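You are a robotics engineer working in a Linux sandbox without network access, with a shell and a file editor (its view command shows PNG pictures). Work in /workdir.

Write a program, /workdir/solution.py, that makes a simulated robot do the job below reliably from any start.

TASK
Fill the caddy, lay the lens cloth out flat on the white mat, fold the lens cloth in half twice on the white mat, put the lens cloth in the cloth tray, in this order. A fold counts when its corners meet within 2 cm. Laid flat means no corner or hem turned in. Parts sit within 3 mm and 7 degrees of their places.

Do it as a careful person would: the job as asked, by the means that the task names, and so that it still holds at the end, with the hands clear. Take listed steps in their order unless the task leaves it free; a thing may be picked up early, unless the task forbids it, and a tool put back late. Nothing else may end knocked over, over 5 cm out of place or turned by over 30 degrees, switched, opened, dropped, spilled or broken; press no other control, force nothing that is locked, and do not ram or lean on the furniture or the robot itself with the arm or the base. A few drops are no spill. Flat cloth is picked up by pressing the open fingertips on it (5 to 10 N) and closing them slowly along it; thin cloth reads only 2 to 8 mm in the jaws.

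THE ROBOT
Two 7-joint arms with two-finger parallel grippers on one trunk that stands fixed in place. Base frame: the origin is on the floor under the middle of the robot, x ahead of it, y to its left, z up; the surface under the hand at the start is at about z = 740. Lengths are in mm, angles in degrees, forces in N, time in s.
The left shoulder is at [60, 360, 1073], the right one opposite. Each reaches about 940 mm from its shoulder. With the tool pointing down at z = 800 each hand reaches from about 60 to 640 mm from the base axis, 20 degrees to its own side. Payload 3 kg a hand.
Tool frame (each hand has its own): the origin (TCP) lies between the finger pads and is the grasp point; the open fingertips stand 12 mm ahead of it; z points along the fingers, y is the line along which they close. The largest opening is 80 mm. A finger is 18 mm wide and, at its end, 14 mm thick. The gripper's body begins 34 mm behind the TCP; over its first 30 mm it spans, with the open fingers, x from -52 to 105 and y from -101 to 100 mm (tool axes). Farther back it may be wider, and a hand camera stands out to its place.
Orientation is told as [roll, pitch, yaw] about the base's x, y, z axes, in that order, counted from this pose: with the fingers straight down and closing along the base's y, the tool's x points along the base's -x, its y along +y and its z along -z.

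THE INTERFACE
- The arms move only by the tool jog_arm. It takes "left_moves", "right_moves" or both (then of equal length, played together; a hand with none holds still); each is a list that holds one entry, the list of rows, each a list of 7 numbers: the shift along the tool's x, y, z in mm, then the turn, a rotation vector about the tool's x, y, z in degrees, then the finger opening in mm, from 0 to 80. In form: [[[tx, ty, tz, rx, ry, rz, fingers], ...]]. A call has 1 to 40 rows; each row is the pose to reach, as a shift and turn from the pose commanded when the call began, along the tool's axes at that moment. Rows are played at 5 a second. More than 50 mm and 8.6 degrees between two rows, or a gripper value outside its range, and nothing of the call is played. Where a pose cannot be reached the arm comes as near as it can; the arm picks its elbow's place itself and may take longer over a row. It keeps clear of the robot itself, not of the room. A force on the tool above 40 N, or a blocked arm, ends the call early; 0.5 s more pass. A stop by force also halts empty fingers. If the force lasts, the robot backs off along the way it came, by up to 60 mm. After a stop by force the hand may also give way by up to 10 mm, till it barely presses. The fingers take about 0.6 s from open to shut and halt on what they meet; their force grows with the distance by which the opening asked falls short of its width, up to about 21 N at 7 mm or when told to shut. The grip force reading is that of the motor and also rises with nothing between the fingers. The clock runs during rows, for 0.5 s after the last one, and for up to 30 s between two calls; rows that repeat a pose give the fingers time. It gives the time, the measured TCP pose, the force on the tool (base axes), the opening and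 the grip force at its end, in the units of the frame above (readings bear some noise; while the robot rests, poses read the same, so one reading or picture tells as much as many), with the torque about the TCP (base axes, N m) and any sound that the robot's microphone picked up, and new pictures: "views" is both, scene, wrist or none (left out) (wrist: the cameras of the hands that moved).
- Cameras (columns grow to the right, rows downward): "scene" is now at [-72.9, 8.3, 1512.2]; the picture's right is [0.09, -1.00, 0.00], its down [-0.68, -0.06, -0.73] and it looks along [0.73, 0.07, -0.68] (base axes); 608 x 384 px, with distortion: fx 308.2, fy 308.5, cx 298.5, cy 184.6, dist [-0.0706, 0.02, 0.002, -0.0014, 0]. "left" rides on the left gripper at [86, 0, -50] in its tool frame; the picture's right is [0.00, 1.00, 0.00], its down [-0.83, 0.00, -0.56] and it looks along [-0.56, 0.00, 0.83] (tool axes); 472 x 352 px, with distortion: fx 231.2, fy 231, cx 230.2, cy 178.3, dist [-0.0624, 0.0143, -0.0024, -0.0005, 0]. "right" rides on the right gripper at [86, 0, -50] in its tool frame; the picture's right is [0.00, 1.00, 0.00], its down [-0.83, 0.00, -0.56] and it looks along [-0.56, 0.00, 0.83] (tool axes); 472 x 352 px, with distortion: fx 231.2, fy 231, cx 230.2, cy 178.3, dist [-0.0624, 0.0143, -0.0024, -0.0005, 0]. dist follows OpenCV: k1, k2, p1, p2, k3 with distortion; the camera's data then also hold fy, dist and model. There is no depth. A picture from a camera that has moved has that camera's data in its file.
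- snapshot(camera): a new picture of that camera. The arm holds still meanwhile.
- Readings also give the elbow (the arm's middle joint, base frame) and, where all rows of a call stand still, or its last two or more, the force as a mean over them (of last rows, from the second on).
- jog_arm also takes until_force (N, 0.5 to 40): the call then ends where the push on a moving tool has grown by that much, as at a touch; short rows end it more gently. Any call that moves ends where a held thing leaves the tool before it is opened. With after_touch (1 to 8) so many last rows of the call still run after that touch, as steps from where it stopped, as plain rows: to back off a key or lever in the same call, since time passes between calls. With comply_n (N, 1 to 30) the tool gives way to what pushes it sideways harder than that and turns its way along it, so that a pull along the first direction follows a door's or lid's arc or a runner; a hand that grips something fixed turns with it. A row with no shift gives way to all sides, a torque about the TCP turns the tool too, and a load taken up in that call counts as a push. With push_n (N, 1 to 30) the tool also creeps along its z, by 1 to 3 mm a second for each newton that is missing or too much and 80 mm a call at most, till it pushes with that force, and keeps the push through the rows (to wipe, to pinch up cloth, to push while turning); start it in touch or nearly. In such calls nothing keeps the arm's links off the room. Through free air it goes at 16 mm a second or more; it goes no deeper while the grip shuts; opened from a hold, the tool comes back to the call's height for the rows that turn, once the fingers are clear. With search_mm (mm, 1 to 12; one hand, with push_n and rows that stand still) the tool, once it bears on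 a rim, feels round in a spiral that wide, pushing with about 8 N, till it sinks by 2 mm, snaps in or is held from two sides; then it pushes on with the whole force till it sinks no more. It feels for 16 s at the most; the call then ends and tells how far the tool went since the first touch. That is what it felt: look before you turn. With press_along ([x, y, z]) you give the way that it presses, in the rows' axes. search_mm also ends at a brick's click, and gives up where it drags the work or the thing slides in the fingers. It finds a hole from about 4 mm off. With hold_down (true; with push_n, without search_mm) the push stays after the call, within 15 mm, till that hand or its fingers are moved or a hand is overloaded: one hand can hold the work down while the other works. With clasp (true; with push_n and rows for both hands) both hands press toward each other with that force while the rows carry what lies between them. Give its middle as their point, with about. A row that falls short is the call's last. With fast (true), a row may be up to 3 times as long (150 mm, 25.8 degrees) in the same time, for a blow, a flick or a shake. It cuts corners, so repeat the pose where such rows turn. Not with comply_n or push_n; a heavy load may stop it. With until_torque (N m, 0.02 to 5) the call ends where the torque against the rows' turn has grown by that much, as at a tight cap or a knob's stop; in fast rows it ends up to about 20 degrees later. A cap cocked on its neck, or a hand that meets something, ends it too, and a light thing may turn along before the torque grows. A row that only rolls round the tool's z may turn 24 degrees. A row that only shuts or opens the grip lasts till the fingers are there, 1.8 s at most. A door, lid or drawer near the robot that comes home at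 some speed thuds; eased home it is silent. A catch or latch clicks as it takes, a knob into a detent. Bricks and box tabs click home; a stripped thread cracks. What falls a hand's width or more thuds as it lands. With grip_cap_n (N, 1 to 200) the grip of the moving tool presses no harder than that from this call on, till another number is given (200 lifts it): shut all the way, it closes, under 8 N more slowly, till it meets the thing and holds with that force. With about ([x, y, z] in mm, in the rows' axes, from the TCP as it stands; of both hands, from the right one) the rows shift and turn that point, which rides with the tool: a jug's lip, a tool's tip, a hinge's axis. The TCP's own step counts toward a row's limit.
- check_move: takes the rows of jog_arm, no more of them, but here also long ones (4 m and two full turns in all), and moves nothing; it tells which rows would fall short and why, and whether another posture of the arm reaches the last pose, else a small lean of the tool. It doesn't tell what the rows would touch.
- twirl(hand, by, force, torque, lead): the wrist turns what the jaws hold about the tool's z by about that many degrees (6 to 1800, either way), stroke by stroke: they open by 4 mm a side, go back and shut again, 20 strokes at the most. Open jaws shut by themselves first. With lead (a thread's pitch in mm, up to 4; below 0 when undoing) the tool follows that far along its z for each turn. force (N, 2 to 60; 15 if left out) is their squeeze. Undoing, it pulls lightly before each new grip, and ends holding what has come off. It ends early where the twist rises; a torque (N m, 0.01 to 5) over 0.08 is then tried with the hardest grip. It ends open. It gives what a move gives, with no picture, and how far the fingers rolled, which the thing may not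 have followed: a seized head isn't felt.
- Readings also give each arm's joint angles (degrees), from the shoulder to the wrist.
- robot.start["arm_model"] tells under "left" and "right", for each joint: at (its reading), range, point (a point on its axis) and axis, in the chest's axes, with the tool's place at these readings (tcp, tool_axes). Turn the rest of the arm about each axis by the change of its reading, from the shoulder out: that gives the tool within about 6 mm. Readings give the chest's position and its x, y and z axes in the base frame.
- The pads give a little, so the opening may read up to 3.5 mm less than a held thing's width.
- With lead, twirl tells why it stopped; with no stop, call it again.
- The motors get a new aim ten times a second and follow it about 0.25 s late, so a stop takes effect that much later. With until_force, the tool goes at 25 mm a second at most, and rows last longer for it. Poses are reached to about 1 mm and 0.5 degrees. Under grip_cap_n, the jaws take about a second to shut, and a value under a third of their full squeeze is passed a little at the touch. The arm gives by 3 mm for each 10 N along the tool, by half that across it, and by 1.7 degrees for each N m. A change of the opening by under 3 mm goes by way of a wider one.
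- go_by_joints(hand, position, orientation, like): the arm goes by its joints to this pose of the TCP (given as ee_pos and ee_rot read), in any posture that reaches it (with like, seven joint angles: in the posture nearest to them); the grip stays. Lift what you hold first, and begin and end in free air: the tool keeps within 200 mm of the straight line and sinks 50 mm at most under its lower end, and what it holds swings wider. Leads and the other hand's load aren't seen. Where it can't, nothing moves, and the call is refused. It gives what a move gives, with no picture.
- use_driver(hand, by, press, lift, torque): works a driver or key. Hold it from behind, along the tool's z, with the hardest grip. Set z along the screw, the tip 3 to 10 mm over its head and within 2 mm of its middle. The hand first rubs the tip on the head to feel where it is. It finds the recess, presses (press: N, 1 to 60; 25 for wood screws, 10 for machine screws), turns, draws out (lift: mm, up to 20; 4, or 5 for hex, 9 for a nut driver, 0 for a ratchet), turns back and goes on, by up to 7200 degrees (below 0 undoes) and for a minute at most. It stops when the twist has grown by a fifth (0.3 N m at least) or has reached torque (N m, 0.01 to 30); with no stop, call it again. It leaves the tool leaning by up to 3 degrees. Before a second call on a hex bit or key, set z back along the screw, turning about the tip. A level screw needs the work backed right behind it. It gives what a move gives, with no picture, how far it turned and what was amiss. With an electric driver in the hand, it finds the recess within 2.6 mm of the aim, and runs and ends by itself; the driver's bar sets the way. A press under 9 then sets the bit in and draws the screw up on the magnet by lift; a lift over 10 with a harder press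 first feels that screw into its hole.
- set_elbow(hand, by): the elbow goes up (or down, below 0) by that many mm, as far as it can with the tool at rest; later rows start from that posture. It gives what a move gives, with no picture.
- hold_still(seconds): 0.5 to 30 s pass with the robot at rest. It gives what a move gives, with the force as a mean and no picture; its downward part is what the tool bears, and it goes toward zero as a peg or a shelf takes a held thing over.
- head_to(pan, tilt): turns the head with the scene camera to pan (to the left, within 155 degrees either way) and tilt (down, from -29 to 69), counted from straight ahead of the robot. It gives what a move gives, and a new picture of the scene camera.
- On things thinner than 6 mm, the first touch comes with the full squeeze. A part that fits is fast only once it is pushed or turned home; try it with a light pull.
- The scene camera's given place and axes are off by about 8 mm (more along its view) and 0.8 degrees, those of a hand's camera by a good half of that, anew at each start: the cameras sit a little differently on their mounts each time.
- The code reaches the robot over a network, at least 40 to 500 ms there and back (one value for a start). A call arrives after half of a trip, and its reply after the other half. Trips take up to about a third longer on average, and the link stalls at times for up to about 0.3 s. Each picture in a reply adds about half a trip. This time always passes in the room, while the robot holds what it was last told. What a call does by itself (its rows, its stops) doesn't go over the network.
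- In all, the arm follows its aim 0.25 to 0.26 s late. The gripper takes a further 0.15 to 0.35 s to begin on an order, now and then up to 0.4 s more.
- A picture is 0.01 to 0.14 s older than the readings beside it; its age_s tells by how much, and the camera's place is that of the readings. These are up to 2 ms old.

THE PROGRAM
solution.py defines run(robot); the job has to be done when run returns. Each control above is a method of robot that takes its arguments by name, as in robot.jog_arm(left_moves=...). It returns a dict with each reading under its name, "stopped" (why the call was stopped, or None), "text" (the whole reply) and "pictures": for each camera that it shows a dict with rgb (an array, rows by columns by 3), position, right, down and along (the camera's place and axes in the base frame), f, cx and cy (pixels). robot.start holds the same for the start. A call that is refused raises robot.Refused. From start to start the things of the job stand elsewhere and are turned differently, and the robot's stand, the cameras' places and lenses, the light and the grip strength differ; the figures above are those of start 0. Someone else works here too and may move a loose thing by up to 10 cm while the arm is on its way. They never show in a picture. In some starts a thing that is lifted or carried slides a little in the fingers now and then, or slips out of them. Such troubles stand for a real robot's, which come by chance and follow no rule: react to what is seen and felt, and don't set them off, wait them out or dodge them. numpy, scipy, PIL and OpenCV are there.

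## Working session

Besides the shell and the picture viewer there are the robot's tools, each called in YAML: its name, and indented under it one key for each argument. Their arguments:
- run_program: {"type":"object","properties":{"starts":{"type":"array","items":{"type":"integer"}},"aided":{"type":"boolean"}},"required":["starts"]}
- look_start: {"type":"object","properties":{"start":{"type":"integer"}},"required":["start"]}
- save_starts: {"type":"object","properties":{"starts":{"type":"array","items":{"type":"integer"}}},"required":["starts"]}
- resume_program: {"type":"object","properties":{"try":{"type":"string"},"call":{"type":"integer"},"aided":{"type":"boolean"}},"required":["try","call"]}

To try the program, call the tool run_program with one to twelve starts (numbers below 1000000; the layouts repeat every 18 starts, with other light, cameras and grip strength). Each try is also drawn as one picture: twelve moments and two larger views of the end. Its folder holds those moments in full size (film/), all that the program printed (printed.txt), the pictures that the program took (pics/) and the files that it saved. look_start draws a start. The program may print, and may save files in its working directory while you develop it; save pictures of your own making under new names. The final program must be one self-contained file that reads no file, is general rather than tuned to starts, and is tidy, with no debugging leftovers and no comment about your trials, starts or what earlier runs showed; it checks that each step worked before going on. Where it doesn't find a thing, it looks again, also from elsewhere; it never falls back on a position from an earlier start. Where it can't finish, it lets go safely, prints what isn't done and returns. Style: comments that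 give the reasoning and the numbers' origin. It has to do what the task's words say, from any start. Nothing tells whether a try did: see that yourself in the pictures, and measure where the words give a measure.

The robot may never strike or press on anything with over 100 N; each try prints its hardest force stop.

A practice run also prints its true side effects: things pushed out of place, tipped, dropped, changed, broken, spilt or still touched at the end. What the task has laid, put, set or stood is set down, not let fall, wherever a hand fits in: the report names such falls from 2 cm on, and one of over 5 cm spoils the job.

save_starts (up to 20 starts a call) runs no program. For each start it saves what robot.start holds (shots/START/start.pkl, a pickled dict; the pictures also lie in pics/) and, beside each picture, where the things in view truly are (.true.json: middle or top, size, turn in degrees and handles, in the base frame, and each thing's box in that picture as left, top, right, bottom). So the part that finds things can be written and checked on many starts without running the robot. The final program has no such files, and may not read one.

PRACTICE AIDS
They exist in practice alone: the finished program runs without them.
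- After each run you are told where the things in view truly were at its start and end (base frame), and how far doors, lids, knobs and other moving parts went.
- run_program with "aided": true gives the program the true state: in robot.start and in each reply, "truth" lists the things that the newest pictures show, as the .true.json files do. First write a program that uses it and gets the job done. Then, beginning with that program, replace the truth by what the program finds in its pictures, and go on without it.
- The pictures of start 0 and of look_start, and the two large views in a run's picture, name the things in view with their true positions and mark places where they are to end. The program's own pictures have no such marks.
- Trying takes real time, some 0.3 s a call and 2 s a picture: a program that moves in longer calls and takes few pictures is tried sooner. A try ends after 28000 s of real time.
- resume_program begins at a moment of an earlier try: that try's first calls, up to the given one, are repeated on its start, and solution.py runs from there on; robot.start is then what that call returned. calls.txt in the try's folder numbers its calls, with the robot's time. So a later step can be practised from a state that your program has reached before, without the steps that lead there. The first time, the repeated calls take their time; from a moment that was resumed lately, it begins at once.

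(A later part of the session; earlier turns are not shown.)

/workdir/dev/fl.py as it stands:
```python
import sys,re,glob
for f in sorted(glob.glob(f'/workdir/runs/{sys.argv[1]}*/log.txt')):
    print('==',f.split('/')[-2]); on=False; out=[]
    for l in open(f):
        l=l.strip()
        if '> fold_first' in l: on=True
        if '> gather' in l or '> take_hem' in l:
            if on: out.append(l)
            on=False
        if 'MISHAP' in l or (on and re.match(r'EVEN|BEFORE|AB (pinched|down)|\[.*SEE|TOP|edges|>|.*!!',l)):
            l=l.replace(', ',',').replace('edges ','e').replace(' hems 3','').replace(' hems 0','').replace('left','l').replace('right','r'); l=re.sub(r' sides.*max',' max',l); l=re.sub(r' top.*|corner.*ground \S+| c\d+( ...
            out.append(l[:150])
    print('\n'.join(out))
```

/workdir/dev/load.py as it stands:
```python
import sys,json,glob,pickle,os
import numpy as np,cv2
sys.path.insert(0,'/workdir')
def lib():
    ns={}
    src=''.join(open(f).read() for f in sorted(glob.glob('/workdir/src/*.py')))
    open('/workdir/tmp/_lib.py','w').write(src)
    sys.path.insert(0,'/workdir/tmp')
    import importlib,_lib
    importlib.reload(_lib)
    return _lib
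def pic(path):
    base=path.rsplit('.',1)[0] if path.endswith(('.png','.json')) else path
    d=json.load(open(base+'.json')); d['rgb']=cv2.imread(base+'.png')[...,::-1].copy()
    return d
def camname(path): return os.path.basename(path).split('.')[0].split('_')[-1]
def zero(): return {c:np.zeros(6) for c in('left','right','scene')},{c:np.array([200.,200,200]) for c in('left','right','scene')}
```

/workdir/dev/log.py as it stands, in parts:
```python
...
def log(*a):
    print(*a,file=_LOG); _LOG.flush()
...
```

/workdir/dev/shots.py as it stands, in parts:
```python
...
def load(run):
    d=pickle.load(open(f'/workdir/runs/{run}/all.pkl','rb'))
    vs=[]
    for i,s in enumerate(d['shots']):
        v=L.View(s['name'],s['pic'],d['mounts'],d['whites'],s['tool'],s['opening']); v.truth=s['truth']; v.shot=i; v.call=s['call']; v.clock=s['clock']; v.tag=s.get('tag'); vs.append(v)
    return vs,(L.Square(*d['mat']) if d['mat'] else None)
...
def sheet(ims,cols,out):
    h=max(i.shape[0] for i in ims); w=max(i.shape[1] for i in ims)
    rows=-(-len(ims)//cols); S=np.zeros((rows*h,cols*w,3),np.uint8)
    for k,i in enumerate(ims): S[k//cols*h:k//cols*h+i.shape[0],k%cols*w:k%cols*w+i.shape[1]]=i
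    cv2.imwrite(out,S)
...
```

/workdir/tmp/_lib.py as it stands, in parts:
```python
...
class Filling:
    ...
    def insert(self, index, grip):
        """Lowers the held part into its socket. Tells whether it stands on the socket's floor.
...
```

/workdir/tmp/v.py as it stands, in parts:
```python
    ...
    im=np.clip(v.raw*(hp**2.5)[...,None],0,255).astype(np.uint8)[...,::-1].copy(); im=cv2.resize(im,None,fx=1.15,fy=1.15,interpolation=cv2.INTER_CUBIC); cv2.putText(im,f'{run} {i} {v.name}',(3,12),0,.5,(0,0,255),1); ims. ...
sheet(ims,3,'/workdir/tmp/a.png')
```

```bash
cd /workdir && cat tmp/seq.py; python3 tmp/seq.py 094 095 2>&1 | cut -c1-220; sed -n 118,182p old/src_0615/85_fold.py; grep -n "def press" -A14 old/src_0615/80_cloth.py; ls runs | tail -70 | tr '\n' ' '
```

```text
import sys,re; sys.path.insert(0,'/workdir/dev')
from shots import *
for run in sys.argv[1:]:
    vs,mat=load(run); t=open(f'/workdir/runs/{run}/log.txt').read(); c0=int(re.search(r'> fold_second c(\d+)',t)[1]); c1=int(re.search(r'AB pinched (?:#\d+ )?c(\d+)',t[t.index('> fold_second'):])[1])
    print('==',run); base=None
    for v in vs:
        if c0<=v.call<=c1 and tr(v,'lens cloth'):
            c=np.array(tr(v,'lens cloth')['own_corners'],float)
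            if base is None: base=c; print('  base',c.astype(int).tolist(),'top',tr(v,'lens cloth')['top_z']); continue
            if v.name!='scene': print('  ',v.call,v.name[0],(c-base)[:,:2].round().astype(int).tolist(),'top',tr(v,'lens cloth')['top_z'])
Traceback (most recent call last):
  File "/workdir/tmp/seq.py", line 4, in <module>
    vs,mat=load(run); t=open(f'/workdir/runs/{run}/log.txt').read(); c0=int(re.search(r'> fold_second c(\d+)',t)[1]); c1=int(re.search(r'AB pinched (?:#\d+ )?c(\d+)',t[t.index('> fold_second'):])[1])
           ~~~~^^^^^
  File "/workdir/dev/shots.py", line 5, in load
    d=pickle.load(open(f'/workdir/runs/{run}/all.pkl','rb'))
                  ~~~~^^^^^^^^^^^^^^^^^^^^^^^^^^^^^^^^^^^^^
FileNotFoundError: [Errno 2] No such file or directory: '/workdir/runs/094/all.pkl'
        and the lower one pinched. The upper layer then rides into the jaws, lying snugly on that ridge.
        """
        arms, far, near = self.arms, self.near_hand, OTHER[self.near_hand]
        ahead = heading(shape.turn)
        crease, hem = shape.span(ahead, (middle - shape.middle) @ left_of(ahead))

        def at(hand, x, lean):
            return on_edge(middle + x * ahead, CLOTH_TOP, shape.turn - 180 * SIDE[hand], lean * ahead)

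        # To leave room for the other's palm, the near hand leans back by 38, camera up, and waits behind the crease.
        self.come_down({near: shifted(at(near, crease - 12, 38), z=8), far: at(far, hem - 9, 2)}, 62, short=5)
        # The crease and the hems are wavy, so each hand takes its aim from close by.
        crease -= layer_edges(self.bench.look(near), middle + crease * ahead, -ahead)[0].min()
        for tries_left in (3, 2, 1, 0):
            lower, upper = hem + layer_edges(self.bench.look(far), middle + hem * ahead, ahead)
            bare = min(lower - upper)
            if bare > OVER[0] + 1 or not tries_left:
                break
            self.press(far, at(far, upper.min() - 9, 2), 7, (bare - OVER[0] - 7) * ahead)
            self.lift([far], 8)
        # Leaning by 11, the far fingertips touch with one edge, and their last 2 mm stand over the upper hem.
        takes = {near: at(near, crease + 5, 38), far: at(far, min(upper.max() + OVER[0], lower.min() - 2), -OVER[1])}
        self.press(near, takes[near], 7)
        self.ease(near, 2)
        self.press(far, takes[far], 7)
        self.close_slowly(HANDS, [*range(58, 23, -4), 24, 24])
        try:
            self.close_slowly(HANDS, [16, 8, 0, 0, 0])
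        except Slip:
            for hand in sorted(set(HANDS) - self.holding):
                arms.go(hand, shifted(takes[hand], z=10), (shifted(takes[hand], z=10), 62), rest=3)
                self.press(hand, takes[hand], 6)
                self.close_slowly([hand], [*range(58, 0, -4), 0, 0, 0])
        # 4 mm more between the hands draw the ridge straight.
        apart = {near: -2 * ahead, far: 2 * ahead}
        upright = {near: 0.0, far: np.r_[0, 0, 0, 0, (OVER[1] - 10) * ahead]}
        self.together({h: shifted(arms.aim[h], *apart[h], 6) + upright[h] for h in HANDS})
        return {h: shifted(takes[h], *apart[h]) + upright[h] for h in HANDS}

    def smooth_top(self, shape, facing, ground):
        """Strokes the top layer's open corner, which points about that way, onto the corners under it."""
        facing -= wrap(facing - shape.turn - 45, 90)
        out = heading(facing)
        corner = shape.corner(out)
        # From outside the corner the camera sees each layer's edge.
        looks = [(h, within_reach(h, pose(corner - 5 * out, ground + 88, facing + end))) for h in HANDS
                 for end in (-540, -180, 180)]
        hand, look = min(looks, key=lambda c: np.linalg.norm(c[1][4:]) + 5 * max(-yaw_room(*c), 0))
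        for _ in range(3):
            self.travel({**self.make_way(hand, corner), hand: look}, {hand: 80})
            top, goal = top_corner(self.bench.look(hand), corner, facing, ground)
            stroke = self.touching(hand, top - 30 * out, [look[3], *self.far_yaws(hand, top)], ground + 10)
            if dist(top, goal) < 7 or stroke is None:
                return
            self.come_down({hand: stroke}, 10, short=12)
            self.press(hand, stroke, 3, goal - top)
            self.lift([hand], 30)

    # ---- to the tray

    TRAIL = 100.0       # the towed cloth turns like a trailer whose axle is this far behind the grip
    BITE = 10.0         # the fingers close this far behind the corner's tip

    def stow(self, shape):
        """Draws the cloth low over the table into the tray, by the corner where both creases meet. All layers are one
112:    def press(self, hand, p, force, slide=(0.0, 0.0)):
113-        """From close above, presses the fingertips straight down at this pose, and slides them on."""
114-        arms = self.arms
115-        arms.go(hand, at_height(p, max(arms.aim[hand][2], p[2] + 5)), shifted(p, z=5), step=10, turn=5, rest=1)
116-        shares = [0] * 6 + [*np.linspace(0, 1, 7)[1:], 1] * any(slide)
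117-        self.check(arms.play({hand: [(shifted(arms.aim[hand], *np.multiply(share, slide)), arms.opening[hand])
118-                                     for share in shares]}, push_n=force, press_along=(-axes(p)[2]).tolist()))
119-
120-    def ease(self, hand, force):
121-        """Raises a pressing hand till it presses with about this force; each mm takes 2.2 N off."""
122-        for _ in range(3):
123-            if (excess := self.arms.force(hand)[2] - force) > 0.3:
124-                self.arms.go(hand, shifted(self.arms.aim[hand], z=excess / 2.2), rest=3)
125-
126-    def pinch(self, takes, opening=60.0, force=7.5):
073_start16 074_start16 075_start16 076_start16 077_start16 078_start1 078_start10 078_start13 078_start15 078_start3 078_start5 078_start8 078_start9 079_start0 079_start1 079_start11 079_start13 079_start2 079_start3 079_start6 079_start9 080_start0 080_start1 080_start10 080_start12 080_start13 080_start14 080_start15 080_start3 080_start4 080_start5 080_start7 080_start8 081_start2 082_start2 083_start2 084_start2 085_start2 086_start2 087_start2 088_start2 089_start2 090_start2 091_start2 092_start2 093_start2 094_start37 094_start38 094_start39 094_start40 094_start41 094_start42 094_start43 094_start44 094_start45 094_start47 094_start49 094_start50 095_start37 095_start38 095_start39 095_start40 095_start41 095_start42 095_start43 095_start44 095_start45 095_start47 095_start49 095_start50 
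```

```bash
cd /workdir && python3 dev/fl.py 095 | cut -c1-150 | grep -v "EVEN\|TOP" | head -130; ls dev; nproc; ls *.md notes* 2>/dev/null
```

```text
== 095_start37

== 095_start38
> fold_first c180
BEFORE l -0.04 F6.7 r +0.07 F6.1 402s
[406s] !! jog_arm stopped: stopped in row 8 (l hand): the held thing l the tool; the commanded pose is now the measured one
AB pinched #51 c192 418s x [614,855,855,612] y [222,216,-58,-55] z [1,1,1,1] max 369 l w2.3 r w2.1
AB down #55 c200 429s x [725,725,726,726] y [223,219,-56,-54] z [1,2,1,1] max 279 l w2.3 r w2.1
[438s] SEE 56 a0.468 at [660,84] t-0 [141,280] blunt 14  TRUE [[725,223],[725,219],[725,-56],[726,-54]] max 279
> fold_second c204
e[[5.0,5.5],[5.0,5.5]]
e[[-0.5,-0.5],[-0.5,-0.5]]
e[[-1.0,-1.5],[-10.5,-10.0]]
e[[-1.0,-1.5],[-12.5,-11.5]]
e[[-1.5,-2.0],[-13.5,-12.5]]
BEFORE l -0.00 F7.7 r +0.01 F0.4 490s
BEFORE l -0.07 F5.1 r -0.01 F1.0 496s
BEFORE l +0.14 F5.7 504s
[509s] !! jog_arm stopped: stopped in row 14 (l hand): the held thing l the tool; the commanded pose is now the measured one
AB pinched #63 c249 512s x [735,721,744,733] y [203,203,-11,-36] z [1,3,4,4] max 239 l w1.9 r w7.3
AB down #67 c257 524s x [594,714,747,594] y [216,205,188,240] z [5,9,2,1] max 162 l w1.9 r w4.3
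[539s] SEE 68 a0.316 at [633,154] t-11 [209,159] blunt 80  TRUE [[594,216],[716,207],[747,187],[590,243]] max 167
> gather c263
== 095_start39
MISHAP c125 in hold_neighbours: the cloth is not in the fingers [0.0,1.5]
> fold_first c219
BEFORE l +0.01 F8.9 r -0.01 F6.1 492s
AB pinched #60 c233 505s x [613,844,846,611] y [324,313,40,47] z [1,1,3,7] max 367 l w1.8 r w2.3
AB down #64 c241 515s x [725,723,726,725] y [322,315,44,45] z [4,4,7,1] max 278 l w1.8 r w2.3
[524s] SEE 65 a0.471 at [659,184] t0 [140,278] blunt 10  TRUE [[725,322],[723,315],[726,44],[725,45]] max 278
> fold_second c245
e[[5.5,5.0],[5.5,5.0]]
e[[2.0,1.5],[2.0,1.5]]
e[[1.5,1.0],[-9.5,-10.0]]
e[[1.5,0.5],[-13.5,-13.5]]
BEFORE l -0.04 F6.9 r -0.06 F3.1 561s
BEFORE l +0.03 F5.2 r -0.04 F2.1 566s
AB pinched #71 c275 574s x [750,730,725,727] y [276,278,67,67] z [4,2,7,1] max 211 l w2.9 r w1.9
AB down #75 c283 585s x [750,717,723,722] y [282,300,297,304] z [5,3,1,3] max 38 l w3.0 r w2.0
[603s] SEE 76 a0.260 at [672,232] t0 [166,146] blunt 28  TRUE [[752,279],[726,290],[725,293],[725,299]] max 34
> gather c288
== 095_start40
> fold_first c194
BEFORE l +0.03 F7.3 r +0.08 F8.7 430s
[438s] !! jog_arm stopped: stopped in row 15 (l hand): the held thing l the tool; the commanded pose is now the measured one
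AB pinched #55 c206 440s x [622,622,831,853] y [321,43,36,303] z [3,1,1,17] max 353 l w1.7 r w2.0
AB down #59 c214 450s x [726,724,696,721] y [319,43,34,299] z [1,4,1,19] max 287 l w1.7 r w2.0
[459s] SEE 60 a0.490 at [655,174] t-1 [148,291] blunt 23  TRUE [[726,319],[724,43],[688,31],[720,295]] max 290
> take_hem c218
> fold_first c261
BEFORE l +0.02 F9.9 r +0.05 F6.0 590s
AB pinched #66 c276 597s x [610,608,842,840] y [322,44,40,311] z [1,1,1,17] max 365 l w1.8 r w2.1
AB down #70 c284 607s x [729,727,725,722] y [322,44,42,312] z [4,1,2,18] max 280 l w2.0 r w2.1
[616s] SEE 71 a0.480 at [661,183] t0 [140,276] blunt 10  TRUE [[729,322],[727,44],[724,42],[722,312]] max 280
> fold_second c288
e[[-0.5,-0.5],[-0.5,-0.5]]
e[[3.0,2.5],[3.0,2.5]]
e[[1.5,1.5],[-15.0,-16.0]]
BEFORE l -0.01 F7.0 r -0.06 F2.3 648s
BEFORE l -0.06 F4.1 r -0.05 F4.1 654s
AB pinched #76 c313 658s x [732,735,730,724] y [305,66,68,283] z [4,1,2,17] max 239 l w2.7 r w1.9
AB down #80 c321 669s x [738,717,721,723] y [309,307,300,286] z [2,1,1,18] max 32 l w2.7 r w1.9
[681s] SEE 81 a0.262 at [664,237] t-3 [166,150] blunt 46  TRUE [[738,308],[717,307],[721,300],[737,275]] max 42
> gather c326
== 095_start41
> fold_first c194
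BEFORE l -0.03 F6.1 r +0.13 F5.8 467s
[473s] !! jog_arm stopped: stopped in row 15 (l hand): the held thing l the tool; the commanded pose is now the measured one
AB pinched #53 c211 475s x [620,853,852,616] y [326,322,45,47] z [1,1,1,1] max 364 l w1.9 r w1.9
AB down #57 c219 487s x [725,725,723,721] y [320,319,42,45] z [1,2,2,1] max 278 l w1.8 r w1.9
[498s] SEE 58 a0.461 at [660,182] t-0 [137,278] blunt 10  TRUE [[725,320],[725,319],[723,43],[721,45]] max 277
> fold_second c223
e[[6.5,6.5],[6.5,6.5]]
e[[2.0,3.0],[2.0,3.0]]
e[[0.0,0.5],[-8.0,-7.5]]
e[[-0.5,0.0],[-10.0,-10.0]]
e[[-0.5,0.0],[-10.0,-10.5]]
BEFORE l +0.04 F5.9 r +0.00 F3.0 553s
BEFORE l -0.04 F7.3 r +0.01 F3.4 558s
AB pinched #65 c262 567s x [743,725,716,712] y [283,291,64,46] z [1,1,2,2] max 245 l w2.0 r w2.0
AB down #69 c270 580s x [741,718,723,710] y [290,304,295,326] z [1,3,1,1] max 48 l w2.0 r w2.3
[594s] SEE 70 a0.245 at [664,245] t-7 [139,165] blunt 37  TRUE [[739,290],[717,303],[723,295],[709,325]] max 46
> gather c275
== 095_start42

== 095_start43

== 095_start44
> fold_first c223
BEFORE l +0.05 F7.4 r +0.05 F7.8 484s
AB pinched #60 c234 491s x [849,613,615,851] y [226,219,-58,-51] z [4,2,1,1] max 368 l w1.8 r w2.3
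AB down #64 c242 501s x [725,724,726,725] y [221,218,-57,-54] z [5,1,1,4] max 278 l w1.8 r w2.3
[510s] SEE 65 a0.479 at [660,82] t-1 [141,280] blunt 11  TRUE [[725,221],[724,218],[725,-57],[724,-54]] max 278
> fold_second c246
e[[3.5,3.0],[3.5,3.0]]
e[[-1.0,-1.5],[-1.0,-1.5]]
e[[-1.5,-2.0],[-21.0,-19.5]]
BEFORE l +0.03 F6.1 r -0.12 F2.9 545s
BEFORE l -0.06 F5.7 r +0.04 F0.3 549s
BEFORE r -0.09 F6.1 566s
[572s] !! jog_arm stopped: stopped in row 14 (r hand): the held thing l the tool; the commanded pose is now the measured one
AB pinched #70 c279 575s x [708,710,730,716] y [202,199,-37,-33] z [6,1,1,3] max 240 l w2.8 r w2.2
AB down #74 c287 586s x [707,708,732,713] y [207,204,199,197] z [6,1,1,1] max 27 l w3.2 r w2.6
[604s] SEE 75 a0.248 at [647,126] t5 [158,141] blunt 41  TRUE [[698,200],[698,200],[722,198],[714,195]] max 25
> gather c292
== 095_start45
> fold_first c228
BEFORE l -0.06 F7.1 r +0.04 F7.3 527s
AB pinched #66 c238 537s x [615,851,849,618] y [321,319,43,42] z [4,1,1,1] max 363 l w2.1 r w2.0
AB down #70 c246 548s x [725,725,720,722] y [322,320,46,45] z [1,2,3,2] max 277 l w2.0 r w2.0
[558s] SEE 71 a0.462 at [658,183] t-1 [138,278] blunt 11  TRUE [[725,322],[725,320],[720,46],[722,45]] max 277
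> fold_second c250
e[[5.5,5.5],[5.5,5.5]]
e[[2.0,2.0],[2.0,2.0]]
e[[0.5,0.5],[-13.0,-13.0]]
BEFORE l -0.01 F7.6 r +0.02 F3.2 590s
BEFORE l +0.00 F6.0 r -0.00 F3.5 600s
AB pinched #76 c274 608s x [748,734,718,716] y [275,274,66,54] z [1,3,2,2] max 223 l w2.5 r w6.4
AB down #80 c282 621s x [749,721,716,703] y [282,303,293,311] z [1,1,1,1] max 54 l w2.3 r w1.8
[640s] SEE 81 a0.257 at [660,234] t-2 [164,151] blunt 38  TRUE [[745,287],[722,295],[716,293],[703,311]] max 48
> gather c287
== 095_start47
> fold_first c193
BEFORE l -0.04 F6.4 r +0.10 F5.8 417s
[421s] !! jog_arm stopped: stopped in row 9 (l hand): the held thing l the tool; the commanded pose is now the measured one
[424s] !! jog_arm stopped: stopped in row 7 (r hand): the held thing l the tool; the commanded pose is now the measured one
AB pinched #55 c209 426s x [610,612,852,850] y [-54,223,225,-50] z [1,1,1,1] max 369 l w2.1 r w2.0
AB down #59 c217 436s x [726,724,726,727] y [-55,222,225,-51] z [1,1,2,1] max 280 l w2.1 r w2.0
[445s] SEE 60 a0.481 at [660,84] t0 [142,278] blunt 12  TRUE [[726,-55],[724,222],[726,225],[727,-51]] max 280
> fold_second c221
a1.py
a2.py
ab.py
b1.py
b2.py
b3.py
brief.py
c1.py
c2.py
c3.py
c4.py
c5.py
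cadlog.py
cl.py
crop.py
dbg.py
e1.py
e2.py
e3.py
e4.py
ed.py
explib.py
fk.py
fl.py
full.py
hands.py
last.sh
lg.sh
load.py
log.py
mk.sh
mont.py
p.py
r16.py
restore.py
rs.py
shots.py
t_box.py
t_cal.py
t_cal2.py
t_col.py
t_edges.py
t_fit.py
t_fit2.py
t_geo.py
t_geo2.py
t_hem.py
t_lie.py
t_parts.py
t_plan.py
t_prop.py
t_reach.py
t_reach2.py
t_reach3.py
t_slip.py
t_sw.py
t_tip.py
t_tip2.py
t_tray.py
tab.py
tipcrop.py
tops.py
tw.py
v.py
x1.py
x10.py
x11.py
x12.py
x13.py
x14.py
x15.py
x16.py
x17.py
x18.py
x19.py
x2.py
x3.py
x4.py
x5.py
x6.py
x7.py
x8.py
x9.py
xs.py
y1.py
y10.py
y10lib.py
y11.py
y12.py
y13.py
y14.py
y15.py
y2.py
y3.py
y4.py
y5.py
y6.py
y7.py
y8.py
y9.py
z1.py
z2.py
z3.py
zoom.py
2
```

```bash
cd /workdir && cat dev/shots.py; cat > tmp/findp.py <<'E'
import sys,glob,pickle,os,numpy as np
for r in sorted(glob.glob('/workdir/runs/0[6-9]*')):
    f=r+'/all.pkl'
    if not os.path.exists(f): continue
    try: d=pickle.load(open(f,'rb'))
    except Exception as e: continue
    out=[]
    for i,s in enumerate(d['shots']):
        if s['tool'] is not None and s['tool'][2]<775 and s['opening']<45 and np.linalg.norm(s['tool'][4:])<25 and s['tool'][1]<330:
            t=[x for x in (s.get('truth') or []) if 'lens cloth' in str(x.get('name'))]
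            out.append(f"{i}{s['name'][0]}w{s['opening']:.0f}t{t[0]['top_z']-742:.0f}" if t else f"{i}{s['name'][0]}w{s['opening']:.0f}")
    if out: print(os.path.basename(r),' '.join(out[:14]))
E
python3 tmp/findp.py; python3 - <<'E'
import pickle
d=pickle.load(open('/workdir/runs/095_start45/all.pkl','rb'))
print([x for x in d['shots'][66]['truth'] if 'cloth' in x['name']])
E
```

```text
import sys; sys.path.insert(0,'/workdir/dev')
from load import *
L=lib()
def load(run):
    d=pickle.load(open(f'/workdir/runs/{run}/all.pkl','rb'))
    vs=[]
    for i,s in enumerate(d['shots']):
        v=L.View(s['name'],s['pic'],d['mounts'],d['whites'],s['tool'],s['opening']); v.truth=s['truth']; v.shot=i; v.call=s['call']; v.clock=s['clock']; v.tag=s.get('tag'); vs.append(v)
    return vs,(L.Square(*d['mat']) if d['mat'] else None)
def tr(v,name):
    for t in v.truth or []:
        if t['name']==name: return t
def img(v,scale=1,label=None):
    im=np.clip(v.raw,0,255).astype(np.uint8)[...,::-1].copy()
    if scale!=1: im=cv2.resize(im,None,fx=scale,fy=scale,interpolation=cv2.INTER_CUBIC if scale>1 else cv2.INTER_AREA)
    cv2.putText(im,label or f'{v.shot} {v.name} c{v.call}',(3,12),0,0.42,(0,255,255),1)
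    return im
def dots(im,px,scale,col=(0,0,255),r=1):
    for p in np.reshape(px,(-1,2)): cv2.circle(im,(int(round((p[0]+.5)*scale-.5)),int(round((p[1]+.5)*scale-.5))),r,col,-1)
def sheet(ims,cols,out):
    h=max(i.shape[0] for i in ims); w=max(i.shape[1] for i in ims)
    rows=-(-len(ims)//cols); S=np.zeros((rows*h,cols*w,3),np.uint8)
    for k,i in enumerate(ims): S[k//cols*h:k//cols*h+i.shape[0],k%cols*w:k%cols*w+i.shape[1]]=i
    cv2.imwrite(out,S)
if __name__=='__main__':
    out,cols,scale=sys.argv[1],int(sys.argv[2]),float(sys.argv[3]); ims=[]
    for a in sys.argv[4:]:
        run,ids=a.split(':'); vs,_=load(run)
        for t in ids.split(','):
            r=range(int(t.split('-')[0]),min(int(t.split('-')[1])+1,len(vs))) if '-' in t[1:] else [int(t)]
            ims+=[img(vs[i],scale) for i in r if i<len(vs)]
    sheet(ims,cols,out)
060_start16 3lw3t33 4lw3t42 7lw3t35 8lw4t44
061_start16 3lw8t35 4lw7t36 6lw36t31 7lw10t33 8lw10t36
062_start16 3lw3t23 5lw3t33 7lw44t21 9lw3t33 12lw3t30
063_start16 2lw44t21 4lw44t16 5lw36t14 6lw28t16 7lw20t20 8lw13t21 9lw4t25 10lw4t25
064_start16 2lw2t30 4lw30t21 5lw31t21 6lw31t21
065_start16 3lw2t17
066_start16 3lw3t35
069_start16 5rw2t34 9rw2t39
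071_start16 2rw2t28
072_start16 2lw0t16 3lw0t16 4rw2t16
073_start16 3lw0t19 4lw0t19 5rw2t19
074_start16 4lw0t28 5lw0t28 6rw2t28
075_start16 2lw2t23 3rw2t23 5lw2t25 6rw2t25 8lw8t39 9rw2t39
078_start1 92rw4t113
078_start10 90lw13t27 91rw8t27
079_start1 94lw2t39 95rw2t39
081_start2 3lw3t29 8lw2t33
082_start2 11lw2t28
084_start2 7lw3t24
085_start2 11lw2t37
086_start2 10lw3t28
087_start2 14lw2t40
088_start2 12lw3t27
092_start2 11lw39t39 13lw18t45 15lw3t48 17lw3t65 23lw3t50
095_start38 50rw2t18 54rw2t27
095_start39 59rw2t18 63rw2t26
095_start40 54rw2t18 58rw2t25 65rw2t18 69rw2t27
095_start41 52rw2t18 56rw2t26
095_start44 59rw2t18 63rw2t27
095_start45 65rw2t18 69rw2t28
095_start47 54rw2t18 58rw2t28
095_start49 56rw2t18 60rw2t27
[{'name': 'lens cloth', 'centre': [734.0, 183.0, 745.0], 'corners': [[851.0, 319.0, 743.0], [615.0, 321.0, 746.0], [618.0, 42.0, 743.0], [849.0, 43.0, 743.0]], 'top_z': 760.0, 'own_corners': [[615.0, 321.0, 746.0], [851.0, 319.0, 743.0], [849.0, 43.0, 743.0], [618.0, 42.0, 743.0]], 'lies_open': 0.87}, {'name': 'cloth tray', 'centre': [885.0, -116.0, 750.0], 'size': [190.0, 190.0, 20.0], 'yaw': -92.0, 'tilt': 0, 'foot_top_z': [740.0, 760.0]}]
```

```bash
cd /workdir && cat > tmp/pz.py <<'E'
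import sys; sys.path.insert(0,'/workdir/dev')
from shots import *
ims=[]
for a in sys.argv[1:]:
    run,ids=a.split(':'); vs,_=load(run)
    for i in map(int,ids.split(',')):
        v=vs[i]; im=np.clip(v.raw,0,255).astype(np.uint8)[...,::-1]
        c=im[90:290,90:370]; c=cv2.resize(c,None,fx=2.6,fy=2.6,interpolation=cv2.INTER_CUBIC)
        cv2.putText(c,f'{run} {i} w{v.opening:.0f}',(3,14),0,0.5,(0,255,255),1); ims.append(c)
sheet(ims,2,'/workdir/tmp/a.png')
E
python3 tmp/pz.py 063_start16:2,5,7 092_start2:11 064_start16:4 062_start16:7
```

```text
(no output)
```

View /workdir/tmp/a.png

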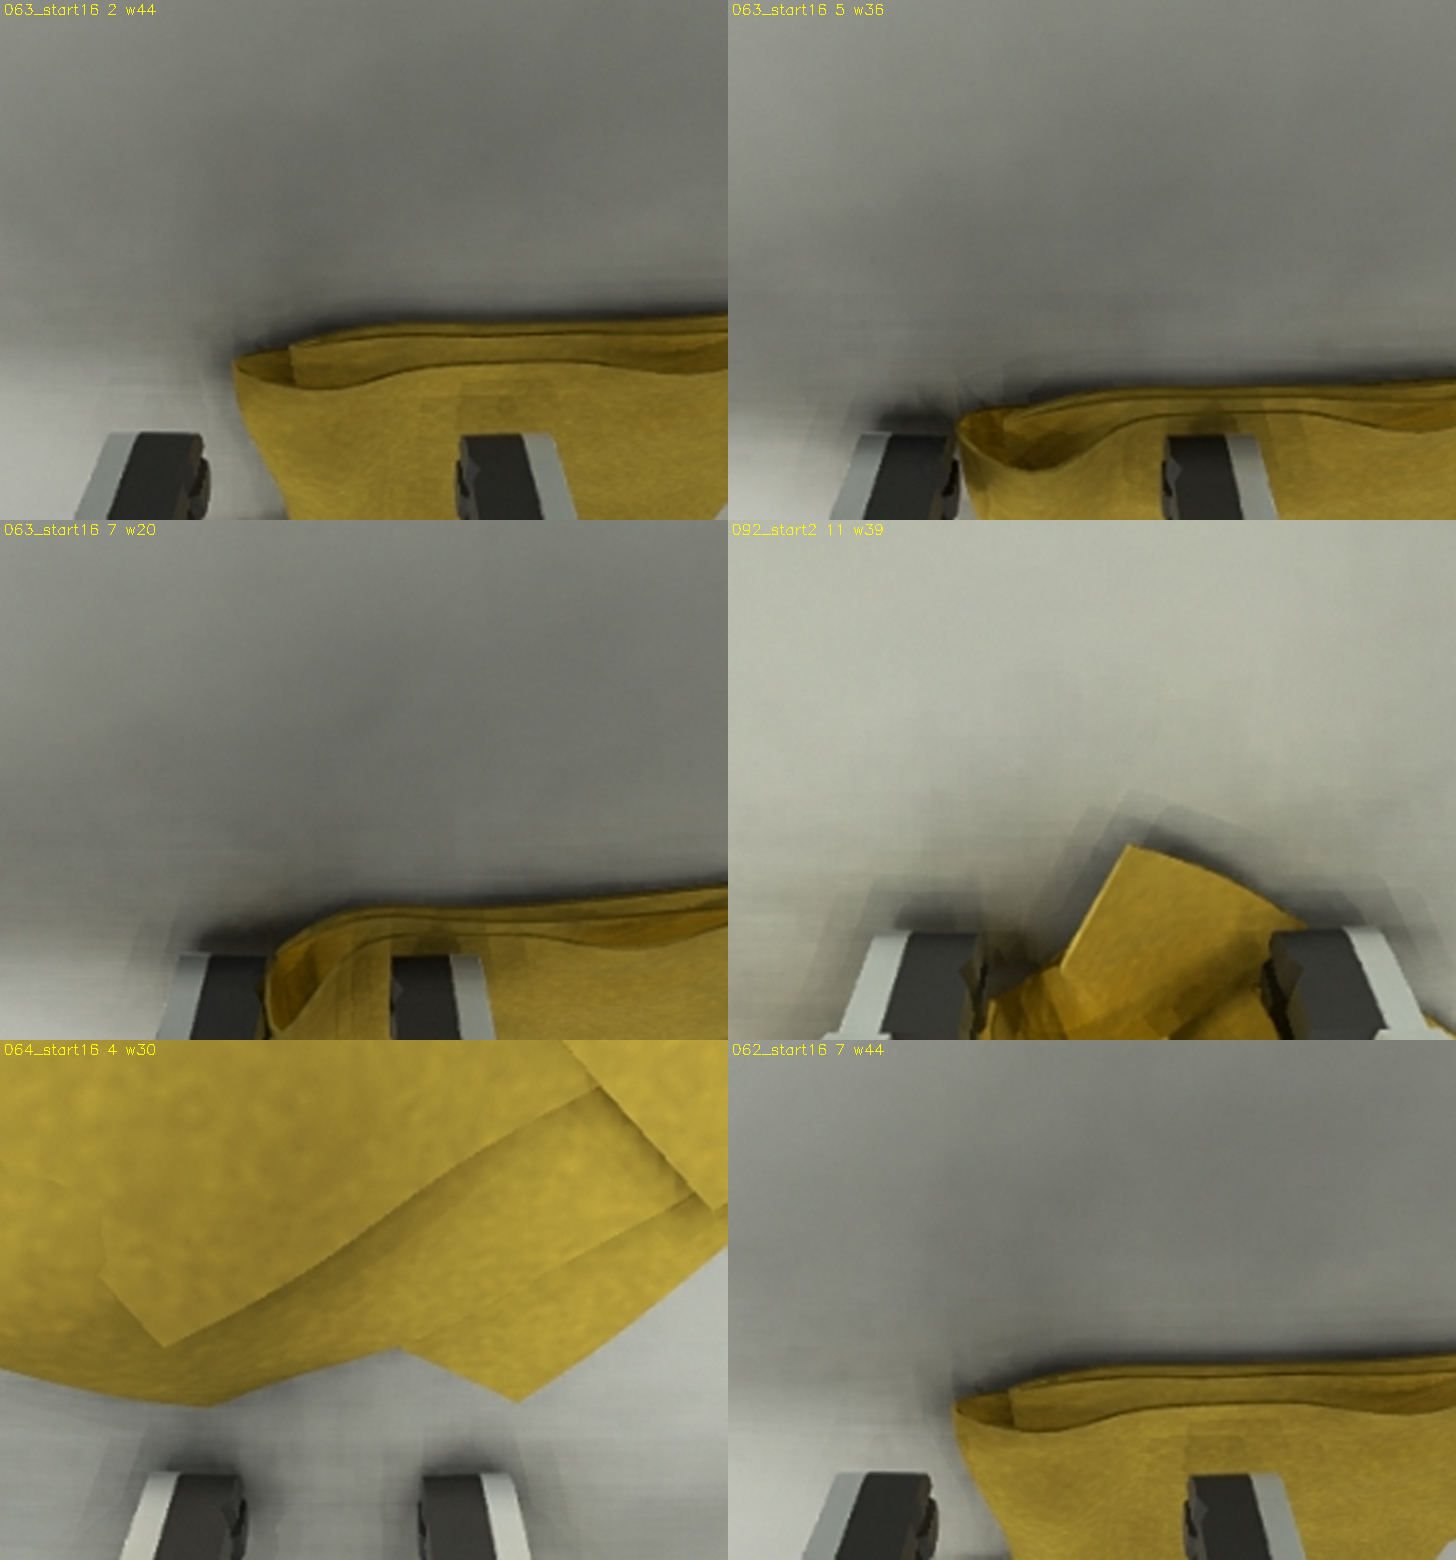

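```bash
cd /workdir && cat > tmp/hz.py <<'E'
import sys,glob,pickle,os,re,numpy as np,collections
H=collections.Counter(); C=collections.Counter()
for r in sorted(glob.glob('/workdir/runs/0[3-9]*')):
    f=r+'/all.pkl'
    if not os.path.exists(f): continue
    try: d=pickle.load(open(f,'rb'))
    except Exception as e: continue
    seen=set(); seenc=set()
    for i,s in enumerate(d['shots']):
        t=[x for x in (s.get('truth') or []) if 'lens cloth' in str(x.get('name'))]
        if not t or s['clock']<260 and 'start16' not in r: continue
        t=t[0]; key=(round(t['centre'][0]/8),round(t['centre'][1]/8))
        if t['top_z']<800 and key not in seen:
            seen.add(key); H[int(t['top_z']-742)]+=1
            for c in t.get('own_corners',[]): C[int(c[2]-742)]+=1
print('top',sorted(H.items())); print('corner',sorted(C.items()))
for r in sorted(glob.glob('/workdir/runs/09[45]*')):
    d=pickle.load(open(r+'/all.pkl','rb')); t=open(r+'/log.txt').read(); out=[]
    for m in re.finditer(r'AB pinched (?:#\d+ )?c(\d+)|> (fold_second) c(\d+)',t):
        c=int(m[1] or m[3]); s=[s for s in d['shots'] if s['call']<=c and s.get('truth')][-1]
        x=[x for x in s['truth'] if 'lens cloth' in x['name']]
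        out.append(('strip' if m[2] else 'pinch',x[0]['top_z']-742 if x else None))
    print(os.path.basename(r),out)
E
python3 tmp/hz.py
```

```text
top [(4, 3), (5, 22), (6, 8), (7, 20), (8, 10), (9, 10), (10, 46), (11, 12), (12, 21), (13, 14), (14, 14), (15, 24), (16, 24), (17, 33), (18, 22), (19, 18), (20, 17), (21, 26), (22, 20), (23, 24), (24, 16), (25, 21), (26, 19), (27, 21), (28, 20), (29, 30), (30, 21), (31, 23), (32, 16), (33, 23), (34, 20), (35, 13), (36, 10), (37, 17), (38, 11), (39, 13), (40, 18), (41, 12), (42, 10), (43, 15), (44, 5), (45, 9), (46, 10), (47, 7), (48, 16), (49, 10), (50, 10), (51, 2), (52, 6), (53, 6), (54, 3), (55, 5), (56, 6), (57, 5)]
corner [(-186, 1), (-166, 1), (-149, 1), (-148, 1), (-140, 1), (-139, 1), (-134, 1), (-132, 1), (-131, 1), (-129, 2), (-127, 1), (-125, 1), (-123, 1), (-119, 1), (-118, 1), (-117, 1), (-116, 1), (-113, 1), (-112, 2), (-111, 1), (-108, 1), (-107, 2), (-106, 1), (-105, 1), (-104, 3), (-103, 5), (-102, 1), (-101, 5), (-92, 1), (-90, 1), (-89, 1), (-88, 1), (-86, 1), (-83, 2), (-80, 1), (-79, 1), (-76, 1), (-74, 1), (-73, 1), (-69, 1), (-68, 1), (-61, 2), (-57, 1), (-53, 1), (-50, 1), (-33, 1), (-29, 1), (-24, 1), (-23, 1), (-16, 2), (-14, 1), (-12, 1), (-11, 1), (-9, 1), (-6, 1), (-4, 2), (-2, 18), (-1, 190), (0, 78), (1, 1471), (2, 294), (3, 258), (4, 164), (5, 119), (6, 92), (7, 71), (8, 67), (9, 69), (10, 72), (11, 43), (12, 37), (13, 23), (14, 33), (15, 25), (16, 12), (17, 16), (18, 11), (19, 12), (20, 8), (21, 8), (22, 15), (23, 5), (24, 4), (25, 3), (26, 4), (27, 3), (28, 2), (29, 5), (30, 5), (31, 2), (32, 4), (33, 4), (34, 4), (35, 2), (36, 4), (37, 1), (38, 1), (40, 1), (41, 4), (42, 1), (43, 1), (44, 1), (47, 1), (50, 3), (52, 1), (53, 1), (55, 1), (56, 1)]
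094_start37 [('strip', 10.0), ('pinch', 33.0)]
094_start38 [('strip', 6.0), ('pinch', 28.0)]
094_start39 [('strip', 16.0)]
094_start40 [('strip', 19.0), ('pinch', 34.0)]
094_start41 [('strip', 8.0), ('pinch', 43.0)]
094_start42 []
094_start43 [('strip', 12.0), ('pinch', 26.0)]
094_start44 [('strip', 9.0), ('pinch', 41.0)]
094_start45 [('strip', 12.0), ('pinch', 33.0)]
094_start47 [('strip', 7.0), ('pinch', 29.0), ('strip', 11.0), ('pinch', 30.0), ('strip', 7.0)]
094_start49 []
094_start50 [('strip', 8.0), ('pinch', 30.0), ('strip', 16.0), ('pinch', 37.0)]
095_start37 []
095_start38 [('pinch', 18.0), ('strip', 12.0), ('pinch', 31.0)]
095_start39 [('pinch', 18.0), ('strip', 11.0), ('pinch', 29.0)]
095_start40 [('pinch', 18.0), ('pinch', 18.0), ('strip', 18.0), ('pinch', 23.0)]
095_start41 [('pinch', 18.0), ('strip', 15.0), ('pinch', 34.0)]
095_start42 []
095_start43 []
095_start44 [('pinch', 18.0), ('strip', 10.0), ('pinch', 29.0)]
095_start45 [('pinch', 18.0), ('strip', 13.0), ('pinch', 26.0)]
095_start47 [('pinch', 18.0), ('strip', 5.0)]
095_start49 [('pinch', 18.0), ('strip', 9.0), ('pinch', 29.0)]
095_start50 []
```

```bash
cd /workdir && python3 - <<'E'
import pickle,re,glob,numpy as np
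d=pickle.load(open('runs/095_start42/all.pkl','rb'))
for s in d['shots'][-6:]: print(s['call'],s['name'],None if s['tool'] is None else s['tool'].round(),s['opening'])
f=glob.glob('shots/*/start.pkl')[0]; st=pickle.load(open(f,'rb'))
print([(j['range']) for j in st['arm_model']['left']['joints']] if 'joints' in st['arm_model']['left'] else st['arm_model']['left'])
for r in sorted(glob.glob('runs/*/joints.txt')):
    out=[]
    for l in open(r):
        m=re.match(r'(\d+) (\d+) \S+ \((\[.*?\]), (\[.*?\])\)',l)
        p,j=eval(m[3]),eval(m[4])
        if int(m[2])<420 and abs(j[4])>85 and p[2]<830 and p[1]>100: out.append((int(m[1]),p,j))
    if out: print(r,out[:2])
E
cat dev/fk.py | head -40; grep -l stand_up runs/*/log.txt | head -20
```

```text
88 left [723. 417. 921. -48.  -0.   0.] 79.8
90 left [718. 344. 920.  41.  -0.  -0.] 79.8
92 left [760. 362. 882. 106.  -6.  20.] 65.6
99 left [ 651.  240.  899. -186.   65.   -7.] 42.7
100 right [ 399. -650. 1051.   -0.    0.   -0.] 79.9
101 scene None 80.0
{'at': [1.74, -27.57, 0.13, 144.65, 0.07, 62.92, 1.82], 'range': [[-164.0, 164.0], [-99.0, 99.0], [-164.0, 164.0], [6.0, 174.0], [-164.0, 164.0], [-33.0, 179.0], [-209.0, 119.0]], 'point': [[60.0, 360.0, 0.0], [60.0, 360.0, 0.0], [-86.2, 364.4, 280.1], [-13.1, 362.0, 318.3], [366.2, 349.8, 217.0], [366.2, 349.8, 217.0], [454.1, 347.0, 110.0]], 'axis': [[0.0, 0.0, -1.0], [0.0303, 0.9995, 0.0], [0.4626, -0.014, -0.8864], [0.0324, 0.9995, 0.0011], [-0.8899, 0.0284, 0.4552], [0.0319, 0.9995, 0.0001], [-0.0001, -0.0001, 1.0]], 'slides': [False, False, False, False, False, False, False], 'tcp': [454.2, 347.0, 10.0], 'tool_axes': [[-1.0, 0.0001, -0.0001], [0.0001, 1.0, 0.0001], [0.0001, 0.0001, -1.0]]}
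runs/094_start38/joints.txt [(166, [724, 101, 763], [4, 52, 18, 95, -101, 23, -71])]
runs/094_start41/joints.txt [(175, [722, 187, 796], [-4, 44, 15, 103, -88, 14, -91]), (176, [719, 186, 764], [-2, 48, 13, 101, -94, 12, -86])]
runs/094_start43/joints.txt [(180, [739, 189, 764], [-3, 51, 14, 97, -89, 11, -92])]
runs/094_start50/joints.txt [(161, [721, 171, 764], [7, 49, 2, 99, -86, 2, -94])]
runs/095_start40/joints.txt [(181, [719, 183, 801], [-6, 44, 17, 104, -89, 12, -94]), (182, [720, 180, 763], [-4, 49, 15, 100, -95, 12, -88])]
runs/095_start41/joints.txt [(181, [726, 174, 796], [-6, 46, 18, 102, -87, 13, -96]), (182, [726, 176, 763], [-4, 50, 15, 99, -93, 12, -90])]
runs/095_start45/joints.txt [(107, [650, 180, 806], [17, 40, 14, 116, -106, 69, -28]), (108, [650, 181, 789], [17, 43, 14, 114, -107, 69, -27])]
runs/095_start50/joints.txt [(184, [651, 180, 808], [34, 35, -9, 123, -133, 49, -14]), (185, [651, 181, 788], [33, 38, -9, 121, -133, 50, -12])]
import pickle,sys,numpy as np
from scipy.spatial.transform import Rotation as R
M=pickle.load(open('/workdir/shots/0/start.pkl','rb'))['arm_model']
def fk(h,q):
    m=M[h]; P=np.array(m['point']+[m['tcp']],float); A=np.array(m['axis'],float)
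    for i in range(7):
        r=R.from_rotvec(A[i]/np.linalg.norm(A[i])*(q[i]-m['at'][i]),degrees=True)
        P[i+1:]=P[i]+r.apply(P[i+1:]-P[i]); 
        if i<6: A[i+1:]=r.apply(A[i+1:])
    return P+[0,0,1073],A
def rows(run):
    for l in open(f'/workdir/runs/{run}/joints.txt'):
        c,t,n,rest=l.split(' ',3); a=eval(rest.replace(') (','),(')); yield int(c),n,a
if __name__=='__main__':
    for c,n,a in rows(sys.argv[1]):
        if str(c) in sys.argv[2:]:
            for h,(p,q) in zip(('left','right'),a):
                P,A=fk(h,q); print(c,h[0],q,'elbow',P[3].round(),'wrist',P[4].round(),'j7',P[6].round(),'tcp',P[7].round(),p)
runs/021_start1/log.txt
runs/022_start8/log.txt
runs/070_start2/log.txt
runs/078_start9/log.txt
```

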